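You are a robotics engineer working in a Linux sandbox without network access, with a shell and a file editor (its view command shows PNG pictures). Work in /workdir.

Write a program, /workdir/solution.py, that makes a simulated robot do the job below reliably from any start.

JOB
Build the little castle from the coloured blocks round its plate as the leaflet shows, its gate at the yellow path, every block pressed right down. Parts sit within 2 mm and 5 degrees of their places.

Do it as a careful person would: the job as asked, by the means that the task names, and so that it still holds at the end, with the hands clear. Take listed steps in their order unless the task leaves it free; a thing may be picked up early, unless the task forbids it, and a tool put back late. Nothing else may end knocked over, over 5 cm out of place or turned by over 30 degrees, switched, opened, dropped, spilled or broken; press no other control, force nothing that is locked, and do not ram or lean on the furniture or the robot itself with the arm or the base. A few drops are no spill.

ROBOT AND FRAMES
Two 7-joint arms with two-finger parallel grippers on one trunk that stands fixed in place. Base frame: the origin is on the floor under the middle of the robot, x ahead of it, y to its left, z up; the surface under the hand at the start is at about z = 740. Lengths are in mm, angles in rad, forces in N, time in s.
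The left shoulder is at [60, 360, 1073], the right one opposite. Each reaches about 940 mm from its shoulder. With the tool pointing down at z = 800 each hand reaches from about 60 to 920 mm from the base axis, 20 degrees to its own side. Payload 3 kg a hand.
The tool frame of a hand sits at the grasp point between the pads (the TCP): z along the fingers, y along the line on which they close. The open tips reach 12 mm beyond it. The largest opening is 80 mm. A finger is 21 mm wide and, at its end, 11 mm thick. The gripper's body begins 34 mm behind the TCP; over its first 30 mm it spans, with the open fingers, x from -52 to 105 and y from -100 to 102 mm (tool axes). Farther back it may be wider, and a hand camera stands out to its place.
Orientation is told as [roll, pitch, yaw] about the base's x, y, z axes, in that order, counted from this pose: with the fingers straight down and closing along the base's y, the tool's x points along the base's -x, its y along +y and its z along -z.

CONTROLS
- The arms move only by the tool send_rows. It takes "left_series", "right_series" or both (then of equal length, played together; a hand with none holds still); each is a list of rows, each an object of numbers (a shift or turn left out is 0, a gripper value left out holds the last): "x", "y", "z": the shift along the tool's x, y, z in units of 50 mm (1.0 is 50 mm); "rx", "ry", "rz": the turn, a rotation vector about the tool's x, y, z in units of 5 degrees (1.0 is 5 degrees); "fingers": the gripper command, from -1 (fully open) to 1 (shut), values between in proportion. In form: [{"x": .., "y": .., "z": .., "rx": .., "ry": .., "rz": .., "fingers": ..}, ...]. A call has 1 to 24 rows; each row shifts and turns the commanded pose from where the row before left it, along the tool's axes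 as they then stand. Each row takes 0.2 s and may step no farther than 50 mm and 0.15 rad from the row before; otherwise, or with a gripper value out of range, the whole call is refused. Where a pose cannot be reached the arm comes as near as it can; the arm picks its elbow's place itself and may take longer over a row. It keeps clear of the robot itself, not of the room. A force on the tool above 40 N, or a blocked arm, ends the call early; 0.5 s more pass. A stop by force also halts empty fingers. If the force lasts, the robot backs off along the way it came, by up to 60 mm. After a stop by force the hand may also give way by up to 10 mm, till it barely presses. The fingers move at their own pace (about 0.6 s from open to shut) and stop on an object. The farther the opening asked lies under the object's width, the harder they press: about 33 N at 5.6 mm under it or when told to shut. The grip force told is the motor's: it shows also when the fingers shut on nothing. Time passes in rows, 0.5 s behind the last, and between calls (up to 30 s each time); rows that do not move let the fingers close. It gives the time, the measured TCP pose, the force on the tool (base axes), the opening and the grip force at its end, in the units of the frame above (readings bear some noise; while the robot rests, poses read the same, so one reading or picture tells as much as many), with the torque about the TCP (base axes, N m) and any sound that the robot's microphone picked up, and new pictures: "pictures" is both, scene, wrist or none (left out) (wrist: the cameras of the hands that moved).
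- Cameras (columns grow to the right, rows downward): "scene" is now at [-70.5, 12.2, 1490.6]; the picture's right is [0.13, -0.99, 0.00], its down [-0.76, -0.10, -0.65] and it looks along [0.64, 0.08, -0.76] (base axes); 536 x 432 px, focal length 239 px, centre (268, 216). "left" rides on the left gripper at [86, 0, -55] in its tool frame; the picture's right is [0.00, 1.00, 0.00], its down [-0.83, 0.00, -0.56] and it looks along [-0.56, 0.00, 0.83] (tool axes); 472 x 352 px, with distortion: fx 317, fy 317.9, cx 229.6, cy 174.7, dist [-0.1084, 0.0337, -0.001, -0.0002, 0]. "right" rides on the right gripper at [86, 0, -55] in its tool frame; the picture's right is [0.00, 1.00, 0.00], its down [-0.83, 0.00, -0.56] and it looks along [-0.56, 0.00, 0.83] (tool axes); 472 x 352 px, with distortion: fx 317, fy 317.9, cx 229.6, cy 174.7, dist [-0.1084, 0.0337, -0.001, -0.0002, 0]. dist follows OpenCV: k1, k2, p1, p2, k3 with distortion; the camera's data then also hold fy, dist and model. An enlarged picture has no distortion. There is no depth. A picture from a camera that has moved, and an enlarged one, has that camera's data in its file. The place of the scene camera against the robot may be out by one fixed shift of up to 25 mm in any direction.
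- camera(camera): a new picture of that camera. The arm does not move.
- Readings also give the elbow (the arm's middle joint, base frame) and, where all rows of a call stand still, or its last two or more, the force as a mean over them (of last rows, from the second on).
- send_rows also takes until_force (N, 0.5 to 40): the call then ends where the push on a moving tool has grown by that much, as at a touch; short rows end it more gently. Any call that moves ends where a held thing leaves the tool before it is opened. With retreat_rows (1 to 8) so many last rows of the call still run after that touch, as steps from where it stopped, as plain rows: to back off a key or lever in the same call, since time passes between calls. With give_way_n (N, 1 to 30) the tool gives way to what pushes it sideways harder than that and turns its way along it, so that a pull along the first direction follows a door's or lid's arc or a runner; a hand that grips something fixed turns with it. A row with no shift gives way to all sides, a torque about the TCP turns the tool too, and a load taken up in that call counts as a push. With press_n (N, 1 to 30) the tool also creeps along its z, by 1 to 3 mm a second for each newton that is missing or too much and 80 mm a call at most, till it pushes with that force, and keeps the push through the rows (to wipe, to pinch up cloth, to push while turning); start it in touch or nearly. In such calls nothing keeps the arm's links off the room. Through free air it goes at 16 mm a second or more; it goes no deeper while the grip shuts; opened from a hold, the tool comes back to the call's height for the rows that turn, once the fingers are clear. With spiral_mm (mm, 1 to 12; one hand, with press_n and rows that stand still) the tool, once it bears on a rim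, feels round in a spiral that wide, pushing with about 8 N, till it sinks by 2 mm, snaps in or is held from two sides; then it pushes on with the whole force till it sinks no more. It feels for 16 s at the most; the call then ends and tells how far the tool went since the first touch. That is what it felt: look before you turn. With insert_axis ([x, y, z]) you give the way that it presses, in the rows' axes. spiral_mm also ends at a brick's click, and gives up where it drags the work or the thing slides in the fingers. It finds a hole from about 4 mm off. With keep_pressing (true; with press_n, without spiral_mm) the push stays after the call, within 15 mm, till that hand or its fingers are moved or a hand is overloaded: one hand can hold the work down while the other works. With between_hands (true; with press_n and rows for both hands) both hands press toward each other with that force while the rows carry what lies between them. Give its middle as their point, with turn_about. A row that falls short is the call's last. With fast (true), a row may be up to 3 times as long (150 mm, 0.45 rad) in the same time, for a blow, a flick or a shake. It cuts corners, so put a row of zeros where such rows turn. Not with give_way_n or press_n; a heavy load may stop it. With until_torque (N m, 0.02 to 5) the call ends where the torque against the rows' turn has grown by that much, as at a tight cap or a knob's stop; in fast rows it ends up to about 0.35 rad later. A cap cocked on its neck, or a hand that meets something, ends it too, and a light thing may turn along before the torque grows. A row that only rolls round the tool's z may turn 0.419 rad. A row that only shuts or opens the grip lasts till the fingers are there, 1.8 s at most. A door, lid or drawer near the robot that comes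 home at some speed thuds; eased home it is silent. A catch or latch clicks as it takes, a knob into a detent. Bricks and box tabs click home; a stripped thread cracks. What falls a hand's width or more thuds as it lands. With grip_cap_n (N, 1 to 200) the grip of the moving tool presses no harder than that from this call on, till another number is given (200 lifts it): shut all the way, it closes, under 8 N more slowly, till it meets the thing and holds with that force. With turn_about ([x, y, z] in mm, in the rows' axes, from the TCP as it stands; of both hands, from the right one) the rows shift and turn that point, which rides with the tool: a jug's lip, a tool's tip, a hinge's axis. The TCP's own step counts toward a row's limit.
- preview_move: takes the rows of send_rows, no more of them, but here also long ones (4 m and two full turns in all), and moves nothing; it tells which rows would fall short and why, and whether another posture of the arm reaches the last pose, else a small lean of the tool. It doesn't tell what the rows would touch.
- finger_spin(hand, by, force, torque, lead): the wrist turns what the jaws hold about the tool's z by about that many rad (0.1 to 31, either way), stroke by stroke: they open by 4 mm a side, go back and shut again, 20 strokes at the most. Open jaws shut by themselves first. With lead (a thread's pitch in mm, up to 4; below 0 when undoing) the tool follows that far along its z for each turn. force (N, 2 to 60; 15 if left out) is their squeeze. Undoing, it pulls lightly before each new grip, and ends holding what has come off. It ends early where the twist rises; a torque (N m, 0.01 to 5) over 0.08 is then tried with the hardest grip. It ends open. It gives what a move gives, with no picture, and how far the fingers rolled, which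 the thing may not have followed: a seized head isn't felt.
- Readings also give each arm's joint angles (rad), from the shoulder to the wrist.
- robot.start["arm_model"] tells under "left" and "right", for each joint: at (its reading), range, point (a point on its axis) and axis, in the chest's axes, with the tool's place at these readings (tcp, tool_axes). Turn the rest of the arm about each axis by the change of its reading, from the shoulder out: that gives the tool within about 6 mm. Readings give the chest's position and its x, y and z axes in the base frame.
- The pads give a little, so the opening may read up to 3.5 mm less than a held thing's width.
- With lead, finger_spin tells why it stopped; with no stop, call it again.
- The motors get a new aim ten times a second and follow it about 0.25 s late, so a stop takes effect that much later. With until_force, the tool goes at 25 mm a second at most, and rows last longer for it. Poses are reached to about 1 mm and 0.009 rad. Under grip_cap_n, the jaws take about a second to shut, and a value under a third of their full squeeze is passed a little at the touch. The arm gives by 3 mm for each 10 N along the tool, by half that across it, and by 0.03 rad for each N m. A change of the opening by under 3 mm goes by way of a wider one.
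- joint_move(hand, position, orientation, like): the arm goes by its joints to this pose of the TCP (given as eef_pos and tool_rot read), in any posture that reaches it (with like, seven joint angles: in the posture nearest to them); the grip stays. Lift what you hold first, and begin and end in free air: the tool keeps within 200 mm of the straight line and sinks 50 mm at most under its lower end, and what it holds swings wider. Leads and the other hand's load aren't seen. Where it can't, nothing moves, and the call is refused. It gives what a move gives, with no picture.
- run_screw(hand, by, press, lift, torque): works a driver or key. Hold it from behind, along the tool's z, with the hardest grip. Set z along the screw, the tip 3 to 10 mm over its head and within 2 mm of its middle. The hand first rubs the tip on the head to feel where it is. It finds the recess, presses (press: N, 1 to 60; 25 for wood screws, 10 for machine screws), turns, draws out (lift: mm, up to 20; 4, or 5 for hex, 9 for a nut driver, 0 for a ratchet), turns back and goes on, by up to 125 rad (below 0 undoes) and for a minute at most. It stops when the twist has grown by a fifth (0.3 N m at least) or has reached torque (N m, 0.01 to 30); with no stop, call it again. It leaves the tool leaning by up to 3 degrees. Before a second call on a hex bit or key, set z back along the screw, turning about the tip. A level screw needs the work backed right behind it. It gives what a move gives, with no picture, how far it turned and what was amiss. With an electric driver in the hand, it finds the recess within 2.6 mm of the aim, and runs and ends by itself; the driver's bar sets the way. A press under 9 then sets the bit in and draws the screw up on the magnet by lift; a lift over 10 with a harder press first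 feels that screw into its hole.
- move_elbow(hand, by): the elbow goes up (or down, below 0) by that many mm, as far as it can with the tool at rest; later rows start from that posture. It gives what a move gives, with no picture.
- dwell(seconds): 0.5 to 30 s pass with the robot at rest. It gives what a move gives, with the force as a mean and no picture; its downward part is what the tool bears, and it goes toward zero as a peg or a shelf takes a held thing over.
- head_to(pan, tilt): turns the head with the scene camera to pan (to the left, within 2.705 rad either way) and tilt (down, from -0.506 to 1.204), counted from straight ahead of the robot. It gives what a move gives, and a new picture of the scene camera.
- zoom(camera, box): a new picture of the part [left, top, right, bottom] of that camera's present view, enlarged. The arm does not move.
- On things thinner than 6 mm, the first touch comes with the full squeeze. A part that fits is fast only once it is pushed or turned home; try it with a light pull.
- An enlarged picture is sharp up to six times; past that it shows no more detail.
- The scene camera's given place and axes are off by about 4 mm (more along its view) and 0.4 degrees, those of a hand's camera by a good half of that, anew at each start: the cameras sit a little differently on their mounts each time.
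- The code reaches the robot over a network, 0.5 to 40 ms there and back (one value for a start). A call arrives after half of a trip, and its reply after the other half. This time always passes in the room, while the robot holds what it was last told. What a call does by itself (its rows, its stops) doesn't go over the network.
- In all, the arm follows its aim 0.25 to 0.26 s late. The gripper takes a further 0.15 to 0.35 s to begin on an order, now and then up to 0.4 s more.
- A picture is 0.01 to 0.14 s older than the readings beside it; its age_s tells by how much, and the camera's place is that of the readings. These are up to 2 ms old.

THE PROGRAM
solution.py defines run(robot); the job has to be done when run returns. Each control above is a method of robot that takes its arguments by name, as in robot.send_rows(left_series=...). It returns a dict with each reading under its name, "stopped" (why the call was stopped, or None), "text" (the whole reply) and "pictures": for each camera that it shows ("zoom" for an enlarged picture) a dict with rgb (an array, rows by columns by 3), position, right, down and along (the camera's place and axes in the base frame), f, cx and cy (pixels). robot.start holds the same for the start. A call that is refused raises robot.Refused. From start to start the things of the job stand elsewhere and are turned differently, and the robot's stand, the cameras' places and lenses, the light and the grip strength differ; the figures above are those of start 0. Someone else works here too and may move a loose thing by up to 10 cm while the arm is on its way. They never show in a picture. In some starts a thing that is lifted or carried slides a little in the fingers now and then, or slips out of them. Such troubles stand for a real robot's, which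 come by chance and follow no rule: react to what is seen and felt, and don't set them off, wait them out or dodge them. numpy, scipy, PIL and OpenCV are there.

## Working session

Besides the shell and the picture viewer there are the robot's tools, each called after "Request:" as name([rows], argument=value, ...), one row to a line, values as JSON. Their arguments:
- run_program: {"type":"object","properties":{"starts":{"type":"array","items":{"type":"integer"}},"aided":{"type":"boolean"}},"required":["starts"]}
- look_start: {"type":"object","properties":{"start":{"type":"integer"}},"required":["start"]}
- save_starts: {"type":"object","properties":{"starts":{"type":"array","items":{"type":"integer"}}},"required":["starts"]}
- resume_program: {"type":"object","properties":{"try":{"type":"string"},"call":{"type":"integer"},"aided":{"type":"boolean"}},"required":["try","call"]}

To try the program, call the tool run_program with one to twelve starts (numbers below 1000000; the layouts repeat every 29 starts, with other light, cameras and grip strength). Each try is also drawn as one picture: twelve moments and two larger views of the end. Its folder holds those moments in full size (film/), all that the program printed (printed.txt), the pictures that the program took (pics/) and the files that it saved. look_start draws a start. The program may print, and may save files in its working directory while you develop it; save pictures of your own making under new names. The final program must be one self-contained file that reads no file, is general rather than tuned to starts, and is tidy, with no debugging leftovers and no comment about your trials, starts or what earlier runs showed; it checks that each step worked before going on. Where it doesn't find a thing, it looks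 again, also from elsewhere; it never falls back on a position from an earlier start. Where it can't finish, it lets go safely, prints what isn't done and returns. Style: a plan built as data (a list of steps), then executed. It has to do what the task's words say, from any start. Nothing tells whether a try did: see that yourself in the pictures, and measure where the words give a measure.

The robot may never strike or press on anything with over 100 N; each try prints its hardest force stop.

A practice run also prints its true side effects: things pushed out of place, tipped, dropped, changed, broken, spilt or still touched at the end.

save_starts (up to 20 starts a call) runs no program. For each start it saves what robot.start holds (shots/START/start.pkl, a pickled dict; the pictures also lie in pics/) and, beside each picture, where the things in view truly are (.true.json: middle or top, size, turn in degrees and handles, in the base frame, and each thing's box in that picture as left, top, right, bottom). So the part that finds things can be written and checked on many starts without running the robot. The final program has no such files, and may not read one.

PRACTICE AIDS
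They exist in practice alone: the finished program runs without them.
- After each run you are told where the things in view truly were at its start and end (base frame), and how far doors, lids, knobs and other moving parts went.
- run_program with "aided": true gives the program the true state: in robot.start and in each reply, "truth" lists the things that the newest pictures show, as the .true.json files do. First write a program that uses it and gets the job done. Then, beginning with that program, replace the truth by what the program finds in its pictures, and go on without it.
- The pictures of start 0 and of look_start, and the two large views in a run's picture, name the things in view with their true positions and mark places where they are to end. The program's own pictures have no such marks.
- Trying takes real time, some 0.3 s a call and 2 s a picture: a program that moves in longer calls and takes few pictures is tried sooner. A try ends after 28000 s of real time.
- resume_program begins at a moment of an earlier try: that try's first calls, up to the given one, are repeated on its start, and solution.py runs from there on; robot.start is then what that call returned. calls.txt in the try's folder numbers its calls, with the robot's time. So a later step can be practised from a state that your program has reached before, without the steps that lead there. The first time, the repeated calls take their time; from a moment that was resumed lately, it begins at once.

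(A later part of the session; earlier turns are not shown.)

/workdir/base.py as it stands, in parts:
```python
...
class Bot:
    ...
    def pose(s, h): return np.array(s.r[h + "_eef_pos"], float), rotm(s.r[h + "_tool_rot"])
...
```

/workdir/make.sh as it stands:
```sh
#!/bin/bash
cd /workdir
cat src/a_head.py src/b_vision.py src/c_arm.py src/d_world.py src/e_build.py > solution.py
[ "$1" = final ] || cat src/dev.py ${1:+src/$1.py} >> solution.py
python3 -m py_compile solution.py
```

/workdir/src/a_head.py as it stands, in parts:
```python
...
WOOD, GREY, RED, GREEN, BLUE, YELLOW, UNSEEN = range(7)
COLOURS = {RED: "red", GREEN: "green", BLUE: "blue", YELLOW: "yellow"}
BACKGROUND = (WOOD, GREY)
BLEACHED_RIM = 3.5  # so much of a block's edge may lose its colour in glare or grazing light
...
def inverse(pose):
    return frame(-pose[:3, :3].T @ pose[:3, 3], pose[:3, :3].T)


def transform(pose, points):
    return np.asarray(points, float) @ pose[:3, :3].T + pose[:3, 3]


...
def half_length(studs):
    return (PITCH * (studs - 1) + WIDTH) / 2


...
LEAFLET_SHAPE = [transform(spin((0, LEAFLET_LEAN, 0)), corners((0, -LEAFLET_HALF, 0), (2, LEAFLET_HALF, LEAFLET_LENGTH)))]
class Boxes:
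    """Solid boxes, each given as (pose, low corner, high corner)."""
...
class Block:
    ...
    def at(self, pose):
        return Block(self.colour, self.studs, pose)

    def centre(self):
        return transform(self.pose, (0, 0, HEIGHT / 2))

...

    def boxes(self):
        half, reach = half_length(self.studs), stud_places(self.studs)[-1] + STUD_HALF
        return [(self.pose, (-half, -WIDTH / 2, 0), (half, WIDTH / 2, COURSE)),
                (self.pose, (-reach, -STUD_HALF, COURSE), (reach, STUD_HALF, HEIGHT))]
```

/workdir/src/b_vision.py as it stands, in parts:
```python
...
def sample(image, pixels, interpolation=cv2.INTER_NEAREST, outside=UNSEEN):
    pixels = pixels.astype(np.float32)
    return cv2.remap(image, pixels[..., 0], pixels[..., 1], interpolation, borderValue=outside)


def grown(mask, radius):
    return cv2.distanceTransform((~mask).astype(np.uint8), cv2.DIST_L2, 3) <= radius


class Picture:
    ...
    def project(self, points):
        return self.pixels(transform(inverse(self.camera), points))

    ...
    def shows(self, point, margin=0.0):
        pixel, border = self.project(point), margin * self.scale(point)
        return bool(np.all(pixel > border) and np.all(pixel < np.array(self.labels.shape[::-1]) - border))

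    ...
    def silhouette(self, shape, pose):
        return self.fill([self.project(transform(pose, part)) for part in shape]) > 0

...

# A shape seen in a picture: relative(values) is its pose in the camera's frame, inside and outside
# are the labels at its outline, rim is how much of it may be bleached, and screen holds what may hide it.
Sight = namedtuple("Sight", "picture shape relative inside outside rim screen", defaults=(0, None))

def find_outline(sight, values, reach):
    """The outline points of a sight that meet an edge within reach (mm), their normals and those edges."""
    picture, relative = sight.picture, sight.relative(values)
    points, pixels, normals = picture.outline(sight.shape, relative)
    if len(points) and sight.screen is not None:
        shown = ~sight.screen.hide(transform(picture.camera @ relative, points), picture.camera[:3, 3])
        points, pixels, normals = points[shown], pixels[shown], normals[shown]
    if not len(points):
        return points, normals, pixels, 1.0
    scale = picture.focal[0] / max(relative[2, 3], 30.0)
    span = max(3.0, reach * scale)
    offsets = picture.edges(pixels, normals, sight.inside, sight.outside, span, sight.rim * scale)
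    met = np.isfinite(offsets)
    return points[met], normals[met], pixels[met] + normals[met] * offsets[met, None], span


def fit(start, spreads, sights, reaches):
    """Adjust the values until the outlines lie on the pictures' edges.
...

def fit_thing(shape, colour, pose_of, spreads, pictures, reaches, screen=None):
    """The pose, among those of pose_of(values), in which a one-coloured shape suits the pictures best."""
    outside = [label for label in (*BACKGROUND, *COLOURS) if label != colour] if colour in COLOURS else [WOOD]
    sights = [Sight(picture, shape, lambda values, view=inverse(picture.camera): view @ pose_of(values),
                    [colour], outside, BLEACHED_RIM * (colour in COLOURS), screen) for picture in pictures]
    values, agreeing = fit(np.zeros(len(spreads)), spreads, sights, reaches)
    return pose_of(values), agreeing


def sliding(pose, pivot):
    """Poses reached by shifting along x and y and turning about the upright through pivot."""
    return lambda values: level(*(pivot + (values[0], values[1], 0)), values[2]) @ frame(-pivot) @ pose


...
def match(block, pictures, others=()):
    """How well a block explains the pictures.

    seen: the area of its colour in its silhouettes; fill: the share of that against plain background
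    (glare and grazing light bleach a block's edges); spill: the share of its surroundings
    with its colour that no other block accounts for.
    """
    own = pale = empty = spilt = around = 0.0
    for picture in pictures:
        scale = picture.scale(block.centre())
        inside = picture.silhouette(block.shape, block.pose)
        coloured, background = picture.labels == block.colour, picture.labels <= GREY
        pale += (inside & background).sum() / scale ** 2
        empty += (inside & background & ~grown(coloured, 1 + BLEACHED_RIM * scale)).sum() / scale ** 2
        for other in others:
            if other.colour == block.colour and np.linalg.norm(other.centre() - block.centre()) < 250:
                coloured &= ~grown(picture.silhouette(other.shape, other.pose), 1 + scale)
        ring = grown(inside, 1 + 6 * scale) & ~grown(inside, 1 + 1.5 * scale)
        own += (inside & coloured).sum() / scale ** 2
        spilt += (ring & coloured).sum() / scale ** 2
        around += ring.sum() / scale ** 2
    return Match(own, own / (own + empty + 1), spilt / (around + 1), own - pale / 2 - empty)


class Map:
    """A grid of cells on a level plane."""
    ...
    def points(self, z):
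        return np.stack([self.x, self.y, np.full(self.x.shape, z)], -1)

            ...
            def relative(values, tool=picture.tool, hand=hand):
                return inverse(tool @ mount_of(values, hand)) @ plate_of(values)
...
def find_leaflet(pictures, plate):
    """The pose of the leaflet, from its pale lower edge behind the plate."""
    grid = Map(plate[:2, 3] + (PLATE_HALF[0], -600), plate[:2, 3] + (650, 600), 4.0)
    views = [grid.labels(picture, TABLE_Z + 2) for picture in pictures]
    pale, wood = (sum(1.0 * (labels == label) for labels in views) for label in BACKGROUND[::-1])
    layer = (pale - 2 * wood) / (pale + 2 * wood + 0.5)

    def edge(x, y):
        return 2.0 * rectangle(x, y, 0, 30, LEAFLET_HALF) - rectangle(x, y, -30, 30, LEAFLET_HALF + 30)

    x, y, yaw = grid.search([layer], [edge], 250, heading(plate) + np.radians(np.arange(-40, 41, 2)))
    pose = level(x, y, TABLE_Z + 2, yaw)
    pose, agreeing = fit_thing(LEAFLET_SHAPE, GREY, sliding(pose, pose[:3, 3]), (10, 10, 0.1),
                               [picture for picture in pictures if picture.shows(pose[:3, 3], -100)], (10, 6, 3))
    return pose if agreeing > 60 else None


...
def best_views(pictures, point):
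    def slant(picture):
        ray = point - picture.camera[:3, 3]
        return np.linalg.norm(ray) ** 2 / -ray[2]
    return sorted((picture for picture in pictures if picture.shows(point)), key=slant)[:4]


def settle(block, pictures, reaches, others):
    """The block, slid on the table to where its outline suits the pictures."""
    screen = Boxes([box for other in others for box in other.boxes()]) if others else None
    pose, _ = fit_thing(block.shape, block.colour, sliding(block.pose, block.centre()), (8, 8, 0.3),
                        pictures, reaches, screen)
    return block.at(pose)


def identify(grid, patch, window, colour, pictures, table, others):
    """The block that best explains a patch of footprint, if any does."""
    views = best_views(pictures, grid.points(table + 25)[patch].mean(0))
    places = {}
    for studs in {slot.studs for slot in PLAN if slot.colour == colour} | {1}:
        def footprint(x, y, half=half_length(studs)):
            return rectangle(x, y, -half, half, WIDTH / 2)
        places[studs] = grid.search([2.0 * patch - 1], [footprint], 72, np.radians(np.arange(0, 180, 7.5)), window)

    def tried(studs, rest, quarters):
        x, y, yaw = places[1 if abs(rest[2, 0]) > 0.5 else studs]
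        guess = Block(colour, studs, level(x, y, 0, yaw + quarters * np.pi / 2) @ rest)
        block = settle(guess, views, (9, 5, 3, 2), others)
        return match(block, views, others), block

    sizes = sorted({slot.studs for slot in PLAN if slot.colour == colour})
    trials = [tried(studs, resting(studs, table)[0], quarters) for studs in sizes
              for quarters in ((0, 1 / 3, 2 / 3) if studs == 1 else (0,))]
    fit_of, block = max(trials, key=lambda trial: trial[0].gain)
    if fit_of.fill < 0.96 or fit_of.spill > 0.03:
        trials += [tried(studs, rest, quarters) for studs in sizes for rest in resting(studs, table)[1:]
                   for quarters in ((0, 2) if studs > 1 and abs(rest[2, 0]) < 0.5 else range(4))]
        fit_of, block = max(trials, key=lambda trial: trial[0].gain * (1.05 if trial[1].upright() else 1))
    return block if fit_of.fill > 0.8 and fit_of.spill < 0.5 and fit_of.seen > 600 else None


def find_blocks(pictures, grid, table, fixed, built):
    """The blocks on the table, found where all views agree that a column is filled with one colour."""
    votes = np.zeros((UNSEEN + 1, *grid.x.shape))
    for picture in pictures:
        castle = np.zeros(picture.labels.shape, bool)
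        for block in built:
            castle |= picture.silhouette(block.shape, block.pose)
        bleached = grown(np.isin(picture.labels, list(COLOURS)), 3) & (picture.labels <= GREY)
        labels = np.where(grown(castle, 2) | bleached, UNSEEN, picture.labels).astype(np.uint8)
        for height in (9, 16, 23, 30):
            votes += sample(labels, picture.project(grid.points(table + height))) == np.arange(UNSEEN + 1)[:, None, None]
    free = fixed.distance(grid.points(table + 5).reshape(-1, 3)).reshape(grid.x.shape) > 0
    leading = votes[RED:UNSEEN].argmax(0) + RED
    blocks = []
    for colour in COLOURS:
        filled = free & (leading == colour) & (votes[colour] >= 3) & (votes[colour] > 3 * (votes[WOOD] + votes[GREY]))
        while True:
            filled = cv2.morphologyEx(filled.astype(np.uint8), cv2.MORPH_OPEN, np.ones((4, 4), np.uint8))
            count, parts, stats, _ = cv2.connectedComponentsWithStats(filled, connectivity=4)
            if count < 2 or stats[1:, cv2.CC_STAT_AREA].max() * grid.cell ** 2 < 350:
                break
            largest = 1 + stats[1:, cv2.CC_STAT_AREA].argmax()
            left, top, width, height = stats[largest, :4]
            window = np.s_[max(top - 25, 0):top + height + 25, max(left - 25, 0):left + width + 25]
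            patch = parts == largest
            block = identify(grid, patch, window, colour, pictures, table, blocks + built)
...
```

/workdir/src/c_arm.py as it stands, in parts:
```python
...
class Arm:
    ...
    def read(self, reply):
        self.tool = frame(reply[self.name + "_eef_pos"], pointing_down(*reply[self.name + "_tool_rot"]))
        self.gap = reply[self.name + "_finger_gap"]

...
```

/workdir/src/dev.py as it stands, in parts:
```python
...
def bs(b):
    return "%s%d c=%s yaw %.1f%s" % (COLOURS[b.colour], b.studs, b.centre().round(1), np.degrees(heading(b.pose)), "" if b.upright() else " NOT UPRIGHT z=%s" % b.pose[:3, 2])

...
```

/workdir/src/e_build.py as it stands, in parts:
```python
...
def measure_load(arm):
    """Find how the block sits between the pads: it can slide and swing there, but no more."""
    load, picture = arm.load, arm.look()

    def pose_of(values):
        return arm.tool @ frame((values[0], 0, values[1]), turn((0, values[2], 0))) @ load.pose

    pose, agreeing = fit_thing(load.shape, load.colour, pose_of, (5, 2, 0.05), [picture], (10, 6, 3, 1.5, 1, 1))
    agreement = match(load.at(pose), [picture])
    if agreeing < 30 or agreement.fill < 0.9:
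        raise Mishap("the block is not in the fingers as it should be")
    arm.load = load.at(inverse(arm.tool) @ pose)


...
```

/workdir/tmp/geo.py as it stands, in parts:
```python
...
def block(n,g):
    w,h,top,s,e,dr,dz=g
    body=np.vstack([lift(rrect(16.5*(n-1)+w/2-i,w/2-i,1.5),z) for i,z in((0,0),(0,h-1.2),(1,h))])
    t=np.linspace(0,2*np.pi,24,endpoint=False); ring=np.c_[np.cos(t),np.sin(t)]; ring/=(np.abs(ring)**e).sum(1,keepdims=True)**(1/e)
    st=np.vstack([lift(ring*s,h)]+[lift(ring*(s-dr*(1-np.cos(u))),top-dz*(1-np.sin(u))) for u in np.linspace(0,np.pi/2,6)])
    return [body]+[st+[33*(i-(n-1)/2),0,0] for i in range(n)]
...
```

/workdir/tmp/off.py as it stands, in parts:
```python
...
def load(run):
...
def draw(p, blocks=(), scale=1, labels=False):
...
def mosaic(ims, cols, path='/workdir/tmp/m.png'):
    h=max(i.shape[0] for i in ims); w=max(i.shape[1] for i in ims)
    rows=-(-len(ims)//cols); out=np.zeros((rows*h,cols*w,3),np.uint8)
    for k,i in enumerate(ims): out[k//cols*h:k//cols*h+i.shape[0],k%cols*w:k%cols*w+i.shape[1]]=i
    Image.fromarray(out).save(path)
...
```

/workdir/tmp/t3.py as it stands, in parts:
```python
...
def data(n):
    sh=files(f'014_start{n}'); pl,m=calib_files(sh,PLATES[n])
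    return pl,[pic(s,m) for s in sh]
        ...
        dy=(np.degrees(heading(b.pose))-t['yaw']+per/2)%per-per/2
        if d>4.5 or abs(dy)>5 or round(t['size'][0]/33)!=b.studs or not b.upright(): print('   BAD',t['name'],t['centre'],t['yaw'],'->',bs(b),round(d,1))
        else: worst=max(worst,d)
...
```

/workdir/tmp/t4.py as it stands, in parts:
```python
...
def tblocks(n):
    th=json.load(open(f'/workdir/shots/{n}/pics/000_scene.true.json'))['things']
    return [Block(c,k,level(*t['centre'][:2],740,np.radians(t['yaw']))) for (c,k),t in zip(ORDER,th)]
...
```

View /workdir/tmp/m.png

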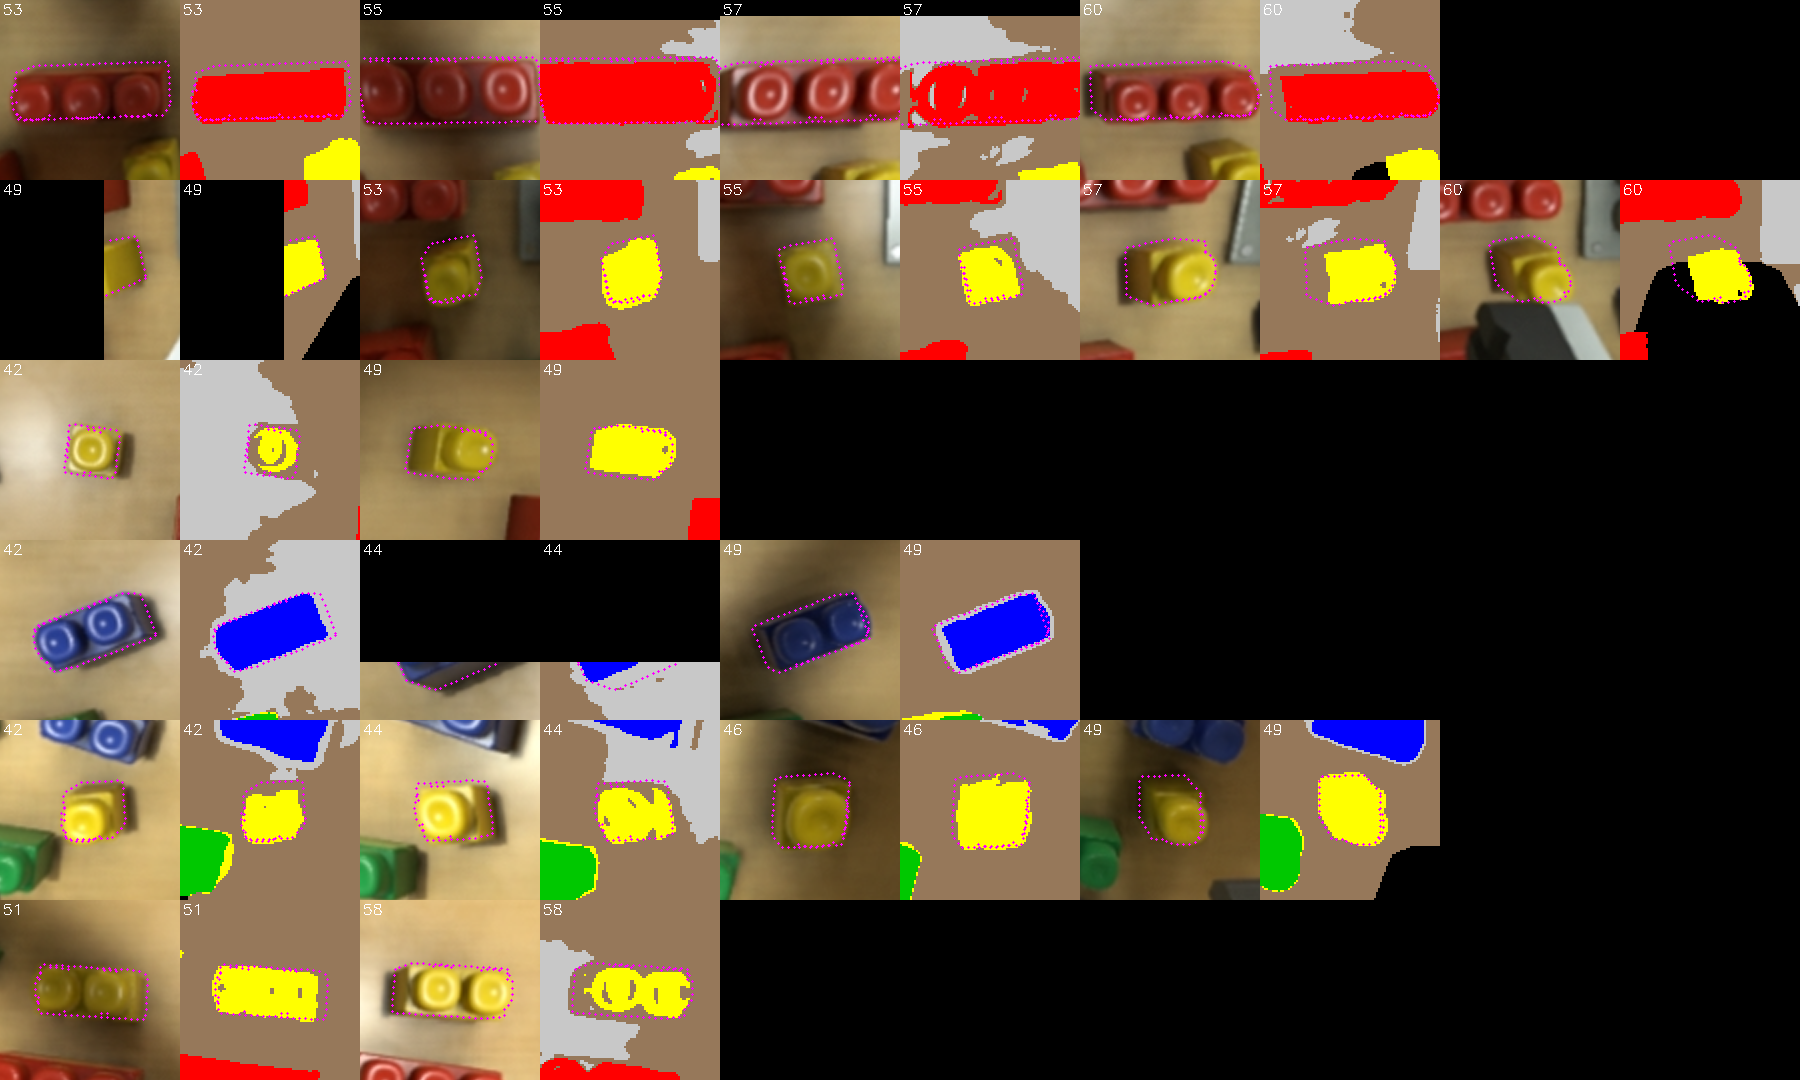

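```bash
cd /workdir; python3 - <<'EOF'
p='src/a_head.py'; s=open(p).read()
s=s.replace('''    def boxes(self):
        half, reach''','''    def crown(self):
        """The shape of whatever is uppermost. Only that keeps its colour: the sides may mirror the table."""
        up = self.pose[2, :3]
        top = (self.shape[0] @ up).max() - 1
        return [part + np.maximum(top - part @ up, 0)[:, None] * up for part in self.shape]

    def boxes(self):
        half, reach''')
open(p,'w').write(s)
p='src/b_vision.py'; s=open(p).read()
a=s.index('def fit_thing('); b=s.index('def sliding(')
s=s[:a]+'''def fit_block(block, pose_of, spreads, pictures, reaches, others=()):
    """The block in that pose_of(values) which suits the pictures best, and how many outline points agree."""
    outside = [label for label in (*BACKGROUND, *COLOURS) if label != block.colour]
    screen = Boxes([box for other in others for box in other.boxes()]) if others else None
    sights = [Sight(picture, shape, lambda values, view=inverse(picture.camera): view @ pose_of(values),
                    [block.colour], outside, BLEACHED_RIM, screen)
              for picture in pictures for shape in (block.shape, block.crown())]
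    values, agreeing = fit(np.zeros(len(spreads)), spreads, sights, reaches)
    return block.at(pose_of(values)), agreeing


'''+s[b:]
s=s.replace('''    pose, agreeing = fit_thing(LEAFLET_SHAPE, GREY, sliding(pose, pose[:3, 3]), (10, 10, 0.1),
                               [picture for picture in pictures if picture.shows(pose[:3, 3], -100)], (10, 6, 3))
    return pose if agreeing > 60 else None
''','''    pose_of = sliding(pose, pose[:3, 3])
    sights = [Sight(picture, LEAFLET_SHAPE, lambda values, view=inverse(picture.camera): view @ pose_of(values),
                    [GREY], [WOOD]) for picture in pictures if picture.shows(pose[:3, 3], -100)]
    values, agreeing = fit(np.zeros(3), (10, 10, 0.1), sights, (10, 6, 3))
    return pose_of(values) if agreeing > 60 else None
''')
a=s.index('    screen = Boxes([box for other in others for box in other.boxes()]) if others else None\n    pose, _'); b=s.index('def identify(')
s=s[:a]+'''    return fit_block(block, sliding(block.pose, block.centre()), (8, 8, 0.3), pictures, reaches, others)[0]


'''+s[b:]
s=s.replace('''        coloured, background = picture.labels == block.colour, picture.labels <= GREY
        pale += (inside & background).sum() / scale ** 2
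        empty += (inside & background & ~grown''','''        coloured = picture.labels == block.colour
        lacking = picture.silhouette(block.crown(), block.pose) & (picture.labels <= GREY)
        pale += lacking.sum() / scale ** 2
        empty += (lacking & ~grown''')
s=s.replace("own - pale / 2 - empty","own - pale - empty")
s=s.replace("for height in (9, 16, 23, 30):","for height in (30, 34, 38):")
s=s.replace("(votes[colour] >= 3) & (votes[colour] > 3 * (votes[WOOD] + votes[GREY]))","(votes[colour] >= 2) & (votes[colour] > 3 * (votes[WOOD] + votes[GREY]))")
s=s.replace('''    seen: the area of its colour in its silhouettes; fill: the share of that against plain background
    (glare and grazing light bleach a block's edges); spill: the share of its surroundings
    with its colour that no other block accounts for.''','''    seen: the area of its colour in its silhouettes; fill: the share of that against plain background
    on its crown; spill: the share of its surroundings with its colour that no other block accounts for.''')
open(p,'w').write(s)
p='src/e_build.py'; s=open(p).read()
s=s.replace('''    pose, agreeing = fit_thing(load.shape, load.colour, pose_of, (5, 2, 0.05), [picture], (10, 6, 3, 1.5, 1, 1))
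    agreement = match(load.at(pose), [picture])
''','''    block, agreeing = fit_block(load.at(arm.tool @ load.pose), pose_of, (5, 2, 0.05), [picture], (10, 6, 3, 1.5, 1, 1))
    agreement = match(block, [picture])
''').replace("arm.load = load.at(inverse(arm.tool) @ pose)","arm.load = load.at(inverse(arm.tool) @ block.pose)")
open(p,'w').write(s)
EOF
./make.sh; cd tmp; python3 t3.py 0,3,4,11,15,19
```

```text
0 leaflet [797.46  10.1  742.  ] -1.0 found 17 0.6 10.5 s
   BAD one-stud castle block [383.0, 314.0, 769.0] -134.0 -> yellow1 c=[383.6 313.5 769. ] yaw 141.1 0.8
   worst 3.7
3 leaflet [ 730.39 -223.93  742.  ] 0.3 found 17 0.7 13.2 s
   BAD one-stud castle block [598.0, -352.0, 769.0] -102.0 -> yellow1 c=[ 606.7 -343.7  769. ] yaw 119.5 12.0
   BAD one-stud castle block [371.0, 115.0, 769.0] -90.0 -> yellow1 c=[374.8 113.9 769. ] yaw 96.4 4.0
   worst 3.4
4 leaflet [898.46 -43.43 742.  ] -2.3 found 16 0.6 10.7 s
   BAD one-stud castle block [529.0, 227.0, 769.0] -108.0 -> green1 c=[580.3 123.7 769. ] yaw 88.3 115.3
   worst 3.2
11 leaflet [909.98 -22.86 742.  ] -3.8 found 16 0.6 10.6 s
   BAD one-stud castle block [602.0, -239.0, 769.0] -114.0 -> red1 c=[ 677.7 -233.5  769. ] yaw 107.5 75.9
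   worst 2.4
15 leaflet [847.46  25.49 742.  ] 4.2 found 17 0.6 13.3 s
   BAD one-stud castle block [480.0, 189.0, 769.0] 140.0 -> green1 c=[481.5 193.  769. ] yaw -158.5 4.3
   BAD two-stud castle block [575.0, 234.0, 769.0] -69.0 -> blue2 c=[579.8 234.  772.7] yaw -64.0 NOT UPRIGHT z=[ 0.44 -0.9   0.  ] 6.1
   BAD one-stud castle block [686.0, -203.0, 769.0] -79.0 -> yellow1 c=[ 688.7 -201.6  769. ] yaw 88.9 3.0
   BAD one-stud castle block [558.0, 344.0, 769.0] -7.0 -> red3 c=[637.9 415.  769. ] yaw -4.7 106.9
   worst 2.5
19 leaflet [881.9  -38.36 742.  ] -5.9 found 17 0.6 13.1 s
   BAD two-stud castle block [519.0, -337.0, 769.0] 137.0 -> yellow1 c=[ 518.6 -333.5  756.2] yaw 53.5 NOT UPRIGHT z=[ 0.8 -0.6  0. ] 13.3
   BAD one-stud castle block [596.0, 76.0, 769.0] -76.0 -> green1 c=[601.   79.1 769. ] yaw 127.6 5.9
   BAD two-stud castle block [602.0, 172.0, 769.0] -108.0 -> blue2 c=[604.3 179.6 769. ] yaw 73.5 7.9
   BAD one-stud castle block [662.0, 169.0, 769.0] -87.0 -> yellow1 c=[669.6 177.1 769. ] yaw 67.6 11.1
   worst 2.9
```

```bash
cd /workdir/tmp; cat > t7.py <<'EOF'
from t4 import *
ims=[]
for n in (19,15,11,3):
    pl,ps=data(n); ps=ps[9:]
    grid=Map(pl[:2,3]-(200,520),pl[:2,3]+(340,520),3.0)
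    votes=np.zeros((UNSEEN+1,*grid.x.shape))
    for picture in ps:
        bleached = grown(np.isin(picture.labels, list(COLOURS)), 3) & (picture.labels <= GREY)
        labels = np.where(bleached, UNSEEN, picture.labels).astype(np.uint8)
        for height in (30, 34, 38):
            votes += sample(labels, picture.project(grid.points(740 + height))) == np.arange(UNSEEN + 1)[:, None, None]
    lead=votes[RED:UNSEEN].argmax(0)+RED; v=votes[RED:UNSEEN].max(0)
    im=(PAL[lead]*(v/(v+votes[0]+votes[1]+.01))[...,None]).astype(np.uint8)
    im[(v>=2)&(v>3*(votes[0]+votes[1]))]=np.maximum(im[(v>=2)&(v>3*(votes[0]+votes[1]))],110)
    im=cv2.resize(im,None,fx=2.5,fy=2.5,interpolation=0)
    for b in tblocks(n):
        h=half_length(b.studs); q=(transform(b.pose,[(h,16,0),(h,-16,0),(-h,-16,0),(-h,16,0)])[:,:2]-grid.low+1.5)/3*2.5
        cv2.polylines(im,[q[:,::-1].astype(np.int32)],True,(255,255,255))
    ims.append(im)
mosaic(ims,2)
EOF
python3 t7.py
```

```text
(no output)
```

View /workdir/tmp/m.png

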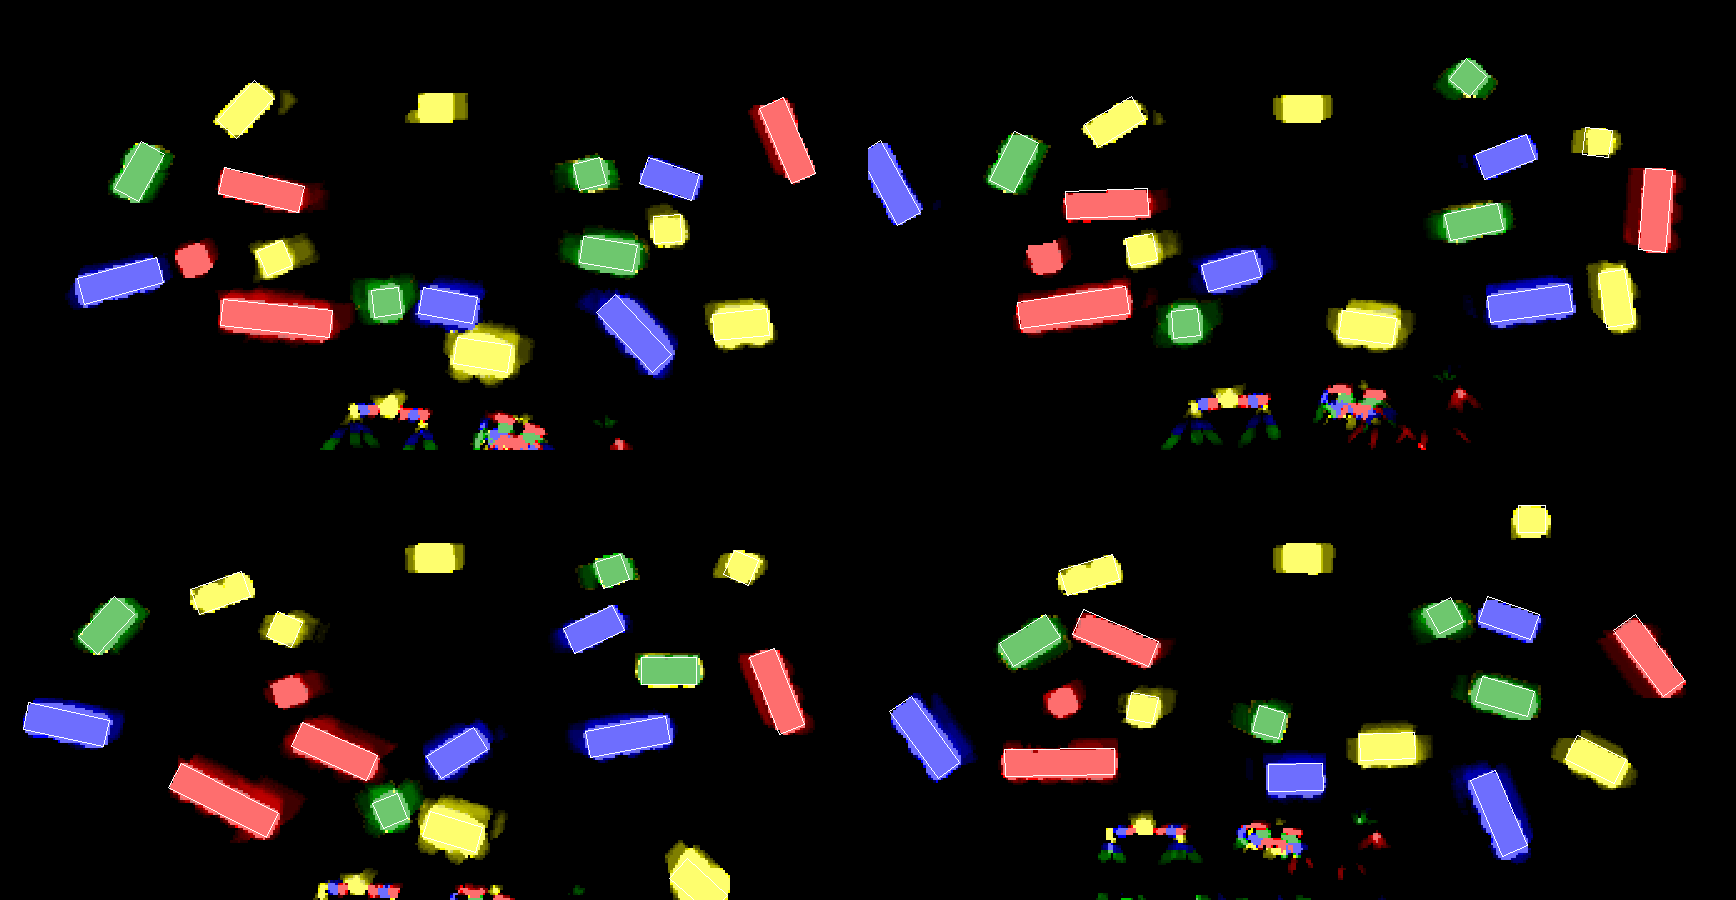

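```bash
cd /workdir; python3 - <<'EOF'
p='src/b_vision.py'; s=open(p).read()
s=s.replace('''# A shape seen in a picture: relative(values) is its pose in the camera's frame, inside and outside
# are the labels at its outline, rim is how much of it may be bleached, and screen holds what may hide it.
Sight = namedtuple("Sight", "picture shape relative inside outside rim screen", defaults=(0, None))''','''# A shape seen in a picture: relative(values) is its pose in the camera's frame, inside and outside are
# the labels at its outline, and screen holds what may hide it. A block's colour ends somewhere between
# two outlines: leeway is 1 for the inner one and -1 for the outer one.
Sight = namedtuple("Sight", "picture shape relative inside outside leeway screen", defaults=(0, None))''')
s=s.replace('''span, sight.rim * scale)
    met = np.isfinite(offsets)
''','''span, abs(sight.leeway) * BLEACHED_RIM * scale)
    met = offsets * sight.leeway < 1 + scale
''')
s=s.replace('''[block.colour], outside, BLEACHED_RIM, screen)
              for picture in pictures for shape in (block.shape, block.crown())]''','''[block.colour], outside, leeway, screen)
              for picture in pictures for shape, leeway in ((block.shape, -1), (block.crown(), 1))]''')
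s=s.replace("block = settle(guess, views, (9, 5, 3, 2), others)","block = settle(guess, views, (8, 6, 4, 3, 2), others)")
open(p,'w').write(s)
EOF
./make.sh; cd tmp; python3 t3.py 0,3,4,11,15,19
```

```text
0 leaflet [797.46  10.1  742.  ] -1.0 found 17 0.6 10.6 s
   BAD one-stud castle block [383.0, 314.0, 769.0] -134.0 -> yellow1 c=[387.5 320.2 769. ] yaw -178.7 7.7
   worst 2.8
3 leaflet [ 730.39 -223.93  742.  ] 0.3 found 17 0.6 16.0 s
   BAD two-stud castle block [438.0, -415.0, 769.0] -73.0 -> yellow2 c=[ 437.5 -408.4  769. ] yaw 106.9 6.6
   BAD one-stud castle block [615.0, -200.0, 769.0] 74.0 -> green1 c=[ 617.9 -195.   769. ] yaw 72.6 5.8
   BAD one-stud castle block [598.0, -352.0, 769.0] -102.0 -> yellow1 c=[ 605.6 -346.3  769. ] yaw 108.7 9.5
   BAD one-stud castle block [371.0, 115.0, 769.0] -90.0 -> yellow1 c=[377.5 115.4 769. ] yaw 112.9 6.5
   worst 3.7
4 leaflet [898.46 -43.43 742.  ] -2.3 found 16 0.6 11.1 s
   BAD one-stud castle block [529.0, 227.0, 769.0] -108.0 -> green1 c=[580.3 124.  769. ] yaw 177.8 115.1
   worst 3.2
11 leaflet [909.98 -22.86 742.  ] -3.8 found 16 0.6 10.8 s
   BAD one-stud castle block [602.0, -239.0, 769.0] -114.0 -> red1 c=[ 677.8 -233.4  769. ] yaw 115.4 76.0
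   worst 2.1
15 leaflet [847.46  25.49 742.  ] 4.2 found 17 0.6 12.4 s
   BAD one-stud castle block [480.0, 189.0, 769.0] 140.0 -> green1 c=[485.6 196.8 769. ] yaw -167.7 9.6
   BAD two-stud castle block [575.0, 234.0, 769.0] -69.0 -> blue2 c=[576.6 239.7 772.7] yaw -65.2 NOT UPRIGHT z=[ 0.42 -0.91  0.  ] 7.0
   BAD one-stud castle block [686.0, -203.0, 769.0] -79.0 -> yellow1 c=[ 690. -201.  769.] yaw 83.9 4.5
   BAD one-stud castle block [558.0, 344.0, 769.0] -7.0 -> blue2 c=[576.6 239.7 772.7] yaw -65.2 NOT UPRIGHT z=[ 0.42 -0.91  0.  ] 106.0
   worst 2.5
19 leaflet [881.9  -38.36 742.  ] -5.9 found 16 0.6 16.1 s
   BAD three-stud castle block [615.0, -318.0, 769.0] -103.0 -> red3 c=[ 617.7 -309.4  769. ] yaw 77.1 9.0
   BAD two-stud castle block [519.0, -337.0, 769.0] 137.0 -> yellow1 c=[ 519.  -333.2  756.2] yaw 51.3 NOT UPRIGHT z=[ 0.78 -0.63  0.  ] 13.4
   BAD one-stud castle block [596.0, 76.0, 769.0] -76.0 -> green1 c=[600.5  79.7 769. ] yaw 131.9 5.8
   BAD two-stud castle block [602.0, 172.0, 769.0] -108.0 -> blue2 c=[604.8 180.6 769. ] yaw 73.3 9.0
   BAD one-stud castle block [662.0, 169.0, 769.0] -87.0 -> blue2 c=[604.8 180.6 769. ] yaw 73.3 58.4
   worst 2.9
```

```bash
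cd /workdir/tmp; cat > t8.py <<'EOF'
from t4 import *
ims=[]
for n,idx in ((19,2),(19,11),(0,14),(15,6),(3,4)):
    pl,ps=data(n); b=tblocks(n)[idx]; vs=best_views(ps[9:],b.centre())
    print(n,bs(b),[p.n for p in vs])
    c=b
    for r in (8,6,4,3,2):
        c=settle(c,vs,(r,),[]); print('    ',r,bs(c))
    row=[]
    for p in vs:
        im=draw(p,[],4)
        for shape,lw,col in ((b.shape,-1,(255,0,255)),(b.crown(),1,(0,255,255))):
            s=Sight(p,shape,lambda v:inverse(p.camera)@b.pose,[b.colour],[l for l in range(6) if l!=b.colour],lw)
            pts,nr,ed,_=find_outline(s,None,8)
            for a,e in zip(p.project(transform(b.pose,pts)),ed):
                cv2.line(im,tuple(((a+.5)*4).astype(int)),tuple(((e+.5)*4).astype(int)),col); cv2.circle(im,tuple(((e+.5)*4).astype(int)),1,col,-1)
        u,v=p.project(b.centre()).astype(int)
        row.append(np.pad(im,((400,400),(400,400),(0,0)))[400+4*v-110:400+4*v+110,400+4*u-200:400+4*u+200])
    ims+=row+[np.zeros((220,400,3),np.uint8)]*(4-len(row))
mosaic(ims,4)
EOF
python3 t8.py
```

```text
19 red3 c=[ 615. -318.  769.] yaw -103.0 [55, 53, 57, 60]
     8 red3 c=[ 615.5 -318.8  769. ] yaw -102.9
     6 red3 c=[ 615.5 -318.9  769. ] yaw -102.9
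     4 red3 c=[ 615.5 -319.   769. ] yaw -102.8
     3 red3 c=[ 615.5 -319.1  769. ] yaw -102.8
     2 red3 c=[ 615.5 -319.1  769. ] yaw -102.8
19 blue2 c=[602. 172. 769.] yaw -108.0 [46, 44, 42, 49]
     8 blue2 c=[602.4 172.8 769. ] yaw -107.3
     6 blue2 c=[602.5 172.9 769. ] yaw -107.0
     4 blue2 c=[602.5 173.  769. ] yaw -106.7
     3 blue2 c=[602.5 173.1 769. ] yaw -106.6
     2 blue2 c=[602.5 173.  769. ] yaw -106.5
0 yellow1 c=[383. 314. 769.] yaw -134.0 [40, 47]
     8 yellow1 c=[383.  313.4 769. ] yaw -133.9
     6 yellow1 c=[382.8 313.4 769. ] yaw -133.0
     4 yellow1 c=[382.7 313.4 769. ] yaw -132.6
     3 yellow1 c=[382.7 313.5 769. ] yaw -132.7
     2 yellow1 c=[382.7 313.5 769. ] yaw -132.6
15 green1 c=[480. 189. 769.] yaw 140.0 [49, 42]
     8 green1 c=[479.9 190.  769. ] yaw 141.0
     6 green1 c=[479.9 190.1 769. ] yaw 141.0
     4 green1 c=[479.9 190.  769. ] yaw 141.0
     3 green1 c=[479.9 190.  769. ] yaw 141.0
     2 green1 c=[479.9 190.  769. ] yaw 141.0
3 yellow2 c=[ 438. -415.  769.] yaw -73.0 [52, 59]
     8 yellow2 c=[ 439.3 -414.8  769. ] yaw -73.8
     6 yellow2 c=[ 439.4 -414.7  769. ] yaw -74.0
     4 yellow2 c=[ 439.4 -414.6  769. ] yaw -73.9
     3 yellow2 c=[ 439.4 -414.7  769. ] yaw -73.8
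     2 yellow2 c=[ 439.4 -414.7  769. ] yaw -73.8
```

View /workdir/tmp/m.png

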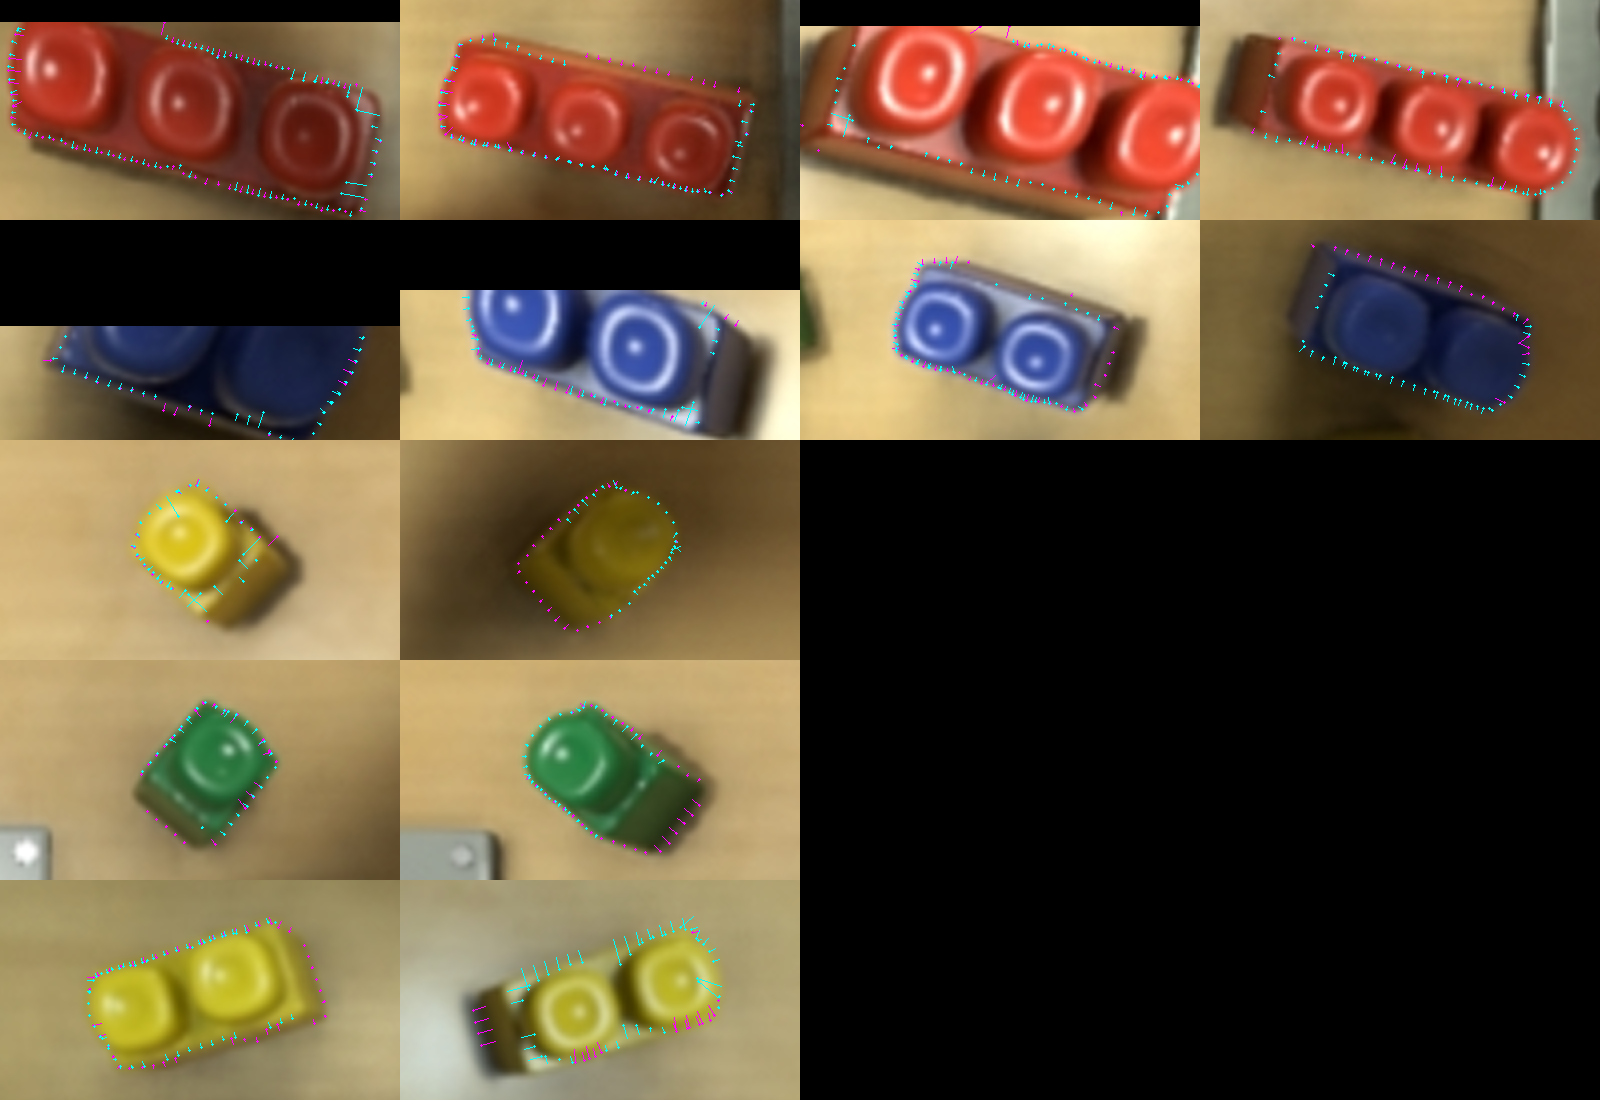

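```bash
cd /workdir; sed -i 's/np.ones((4, 4), np.uint8))/np.ones((3, 3), np.uint8))/' src/b_vision.py; ./make.sh; cd tmp;  sed -i 's/if d>4.5 or abs(dy)>5/if d>3.8 or abs(dy)>4/' t3.py; python3 t3.py 0,3,4,11,15,19;  python3 t3.py 0,3,4,11,15,19 v > v.txt; grep -c "NOT UP" v.txt; grep "NOT UP" -B1 v.txt | awk '{ if ($(NF-2)>0.97 && $(NF-1)<0.05) print }' | cut -c1-130 | head -20
```

```text
0 leaflet [797.46  10.1  742.  ] -1.0 found 17 0.7 10.3 s
   worst 2.8
3 leaflet [ 730.39 -223.93  742.  ] 0.3 found 17 0.6 11.3 s
   worst 3.8
4 leaflet [898.46 -43.43 742.  ] -2.3 found 17 0.6 10.5 s
   worst 3.2
11 leaflet [909.98 -22.86 742.  ] -3.8 found 17 0.7 9.9 s
   BAD one-stud castle block [602.0, -239.0, 769.0] -114.0 -> yellow1 c=[ 602.4 -237.9  769. ] yaw 161.4 1.2
   worst 2.1
15 leaflet [847.46  25.49 742.  ] 4.2 found 17 0.6 11.9 s
   worst 2.5
19 leaflet [881.9  -38.36 742.  ] -5.9 found 17 0.6 11.1 s
   worst 2.9
36awk: cmd. line:1: (FILENAME=- FNR=12) fatal: attempt to access field -1
```

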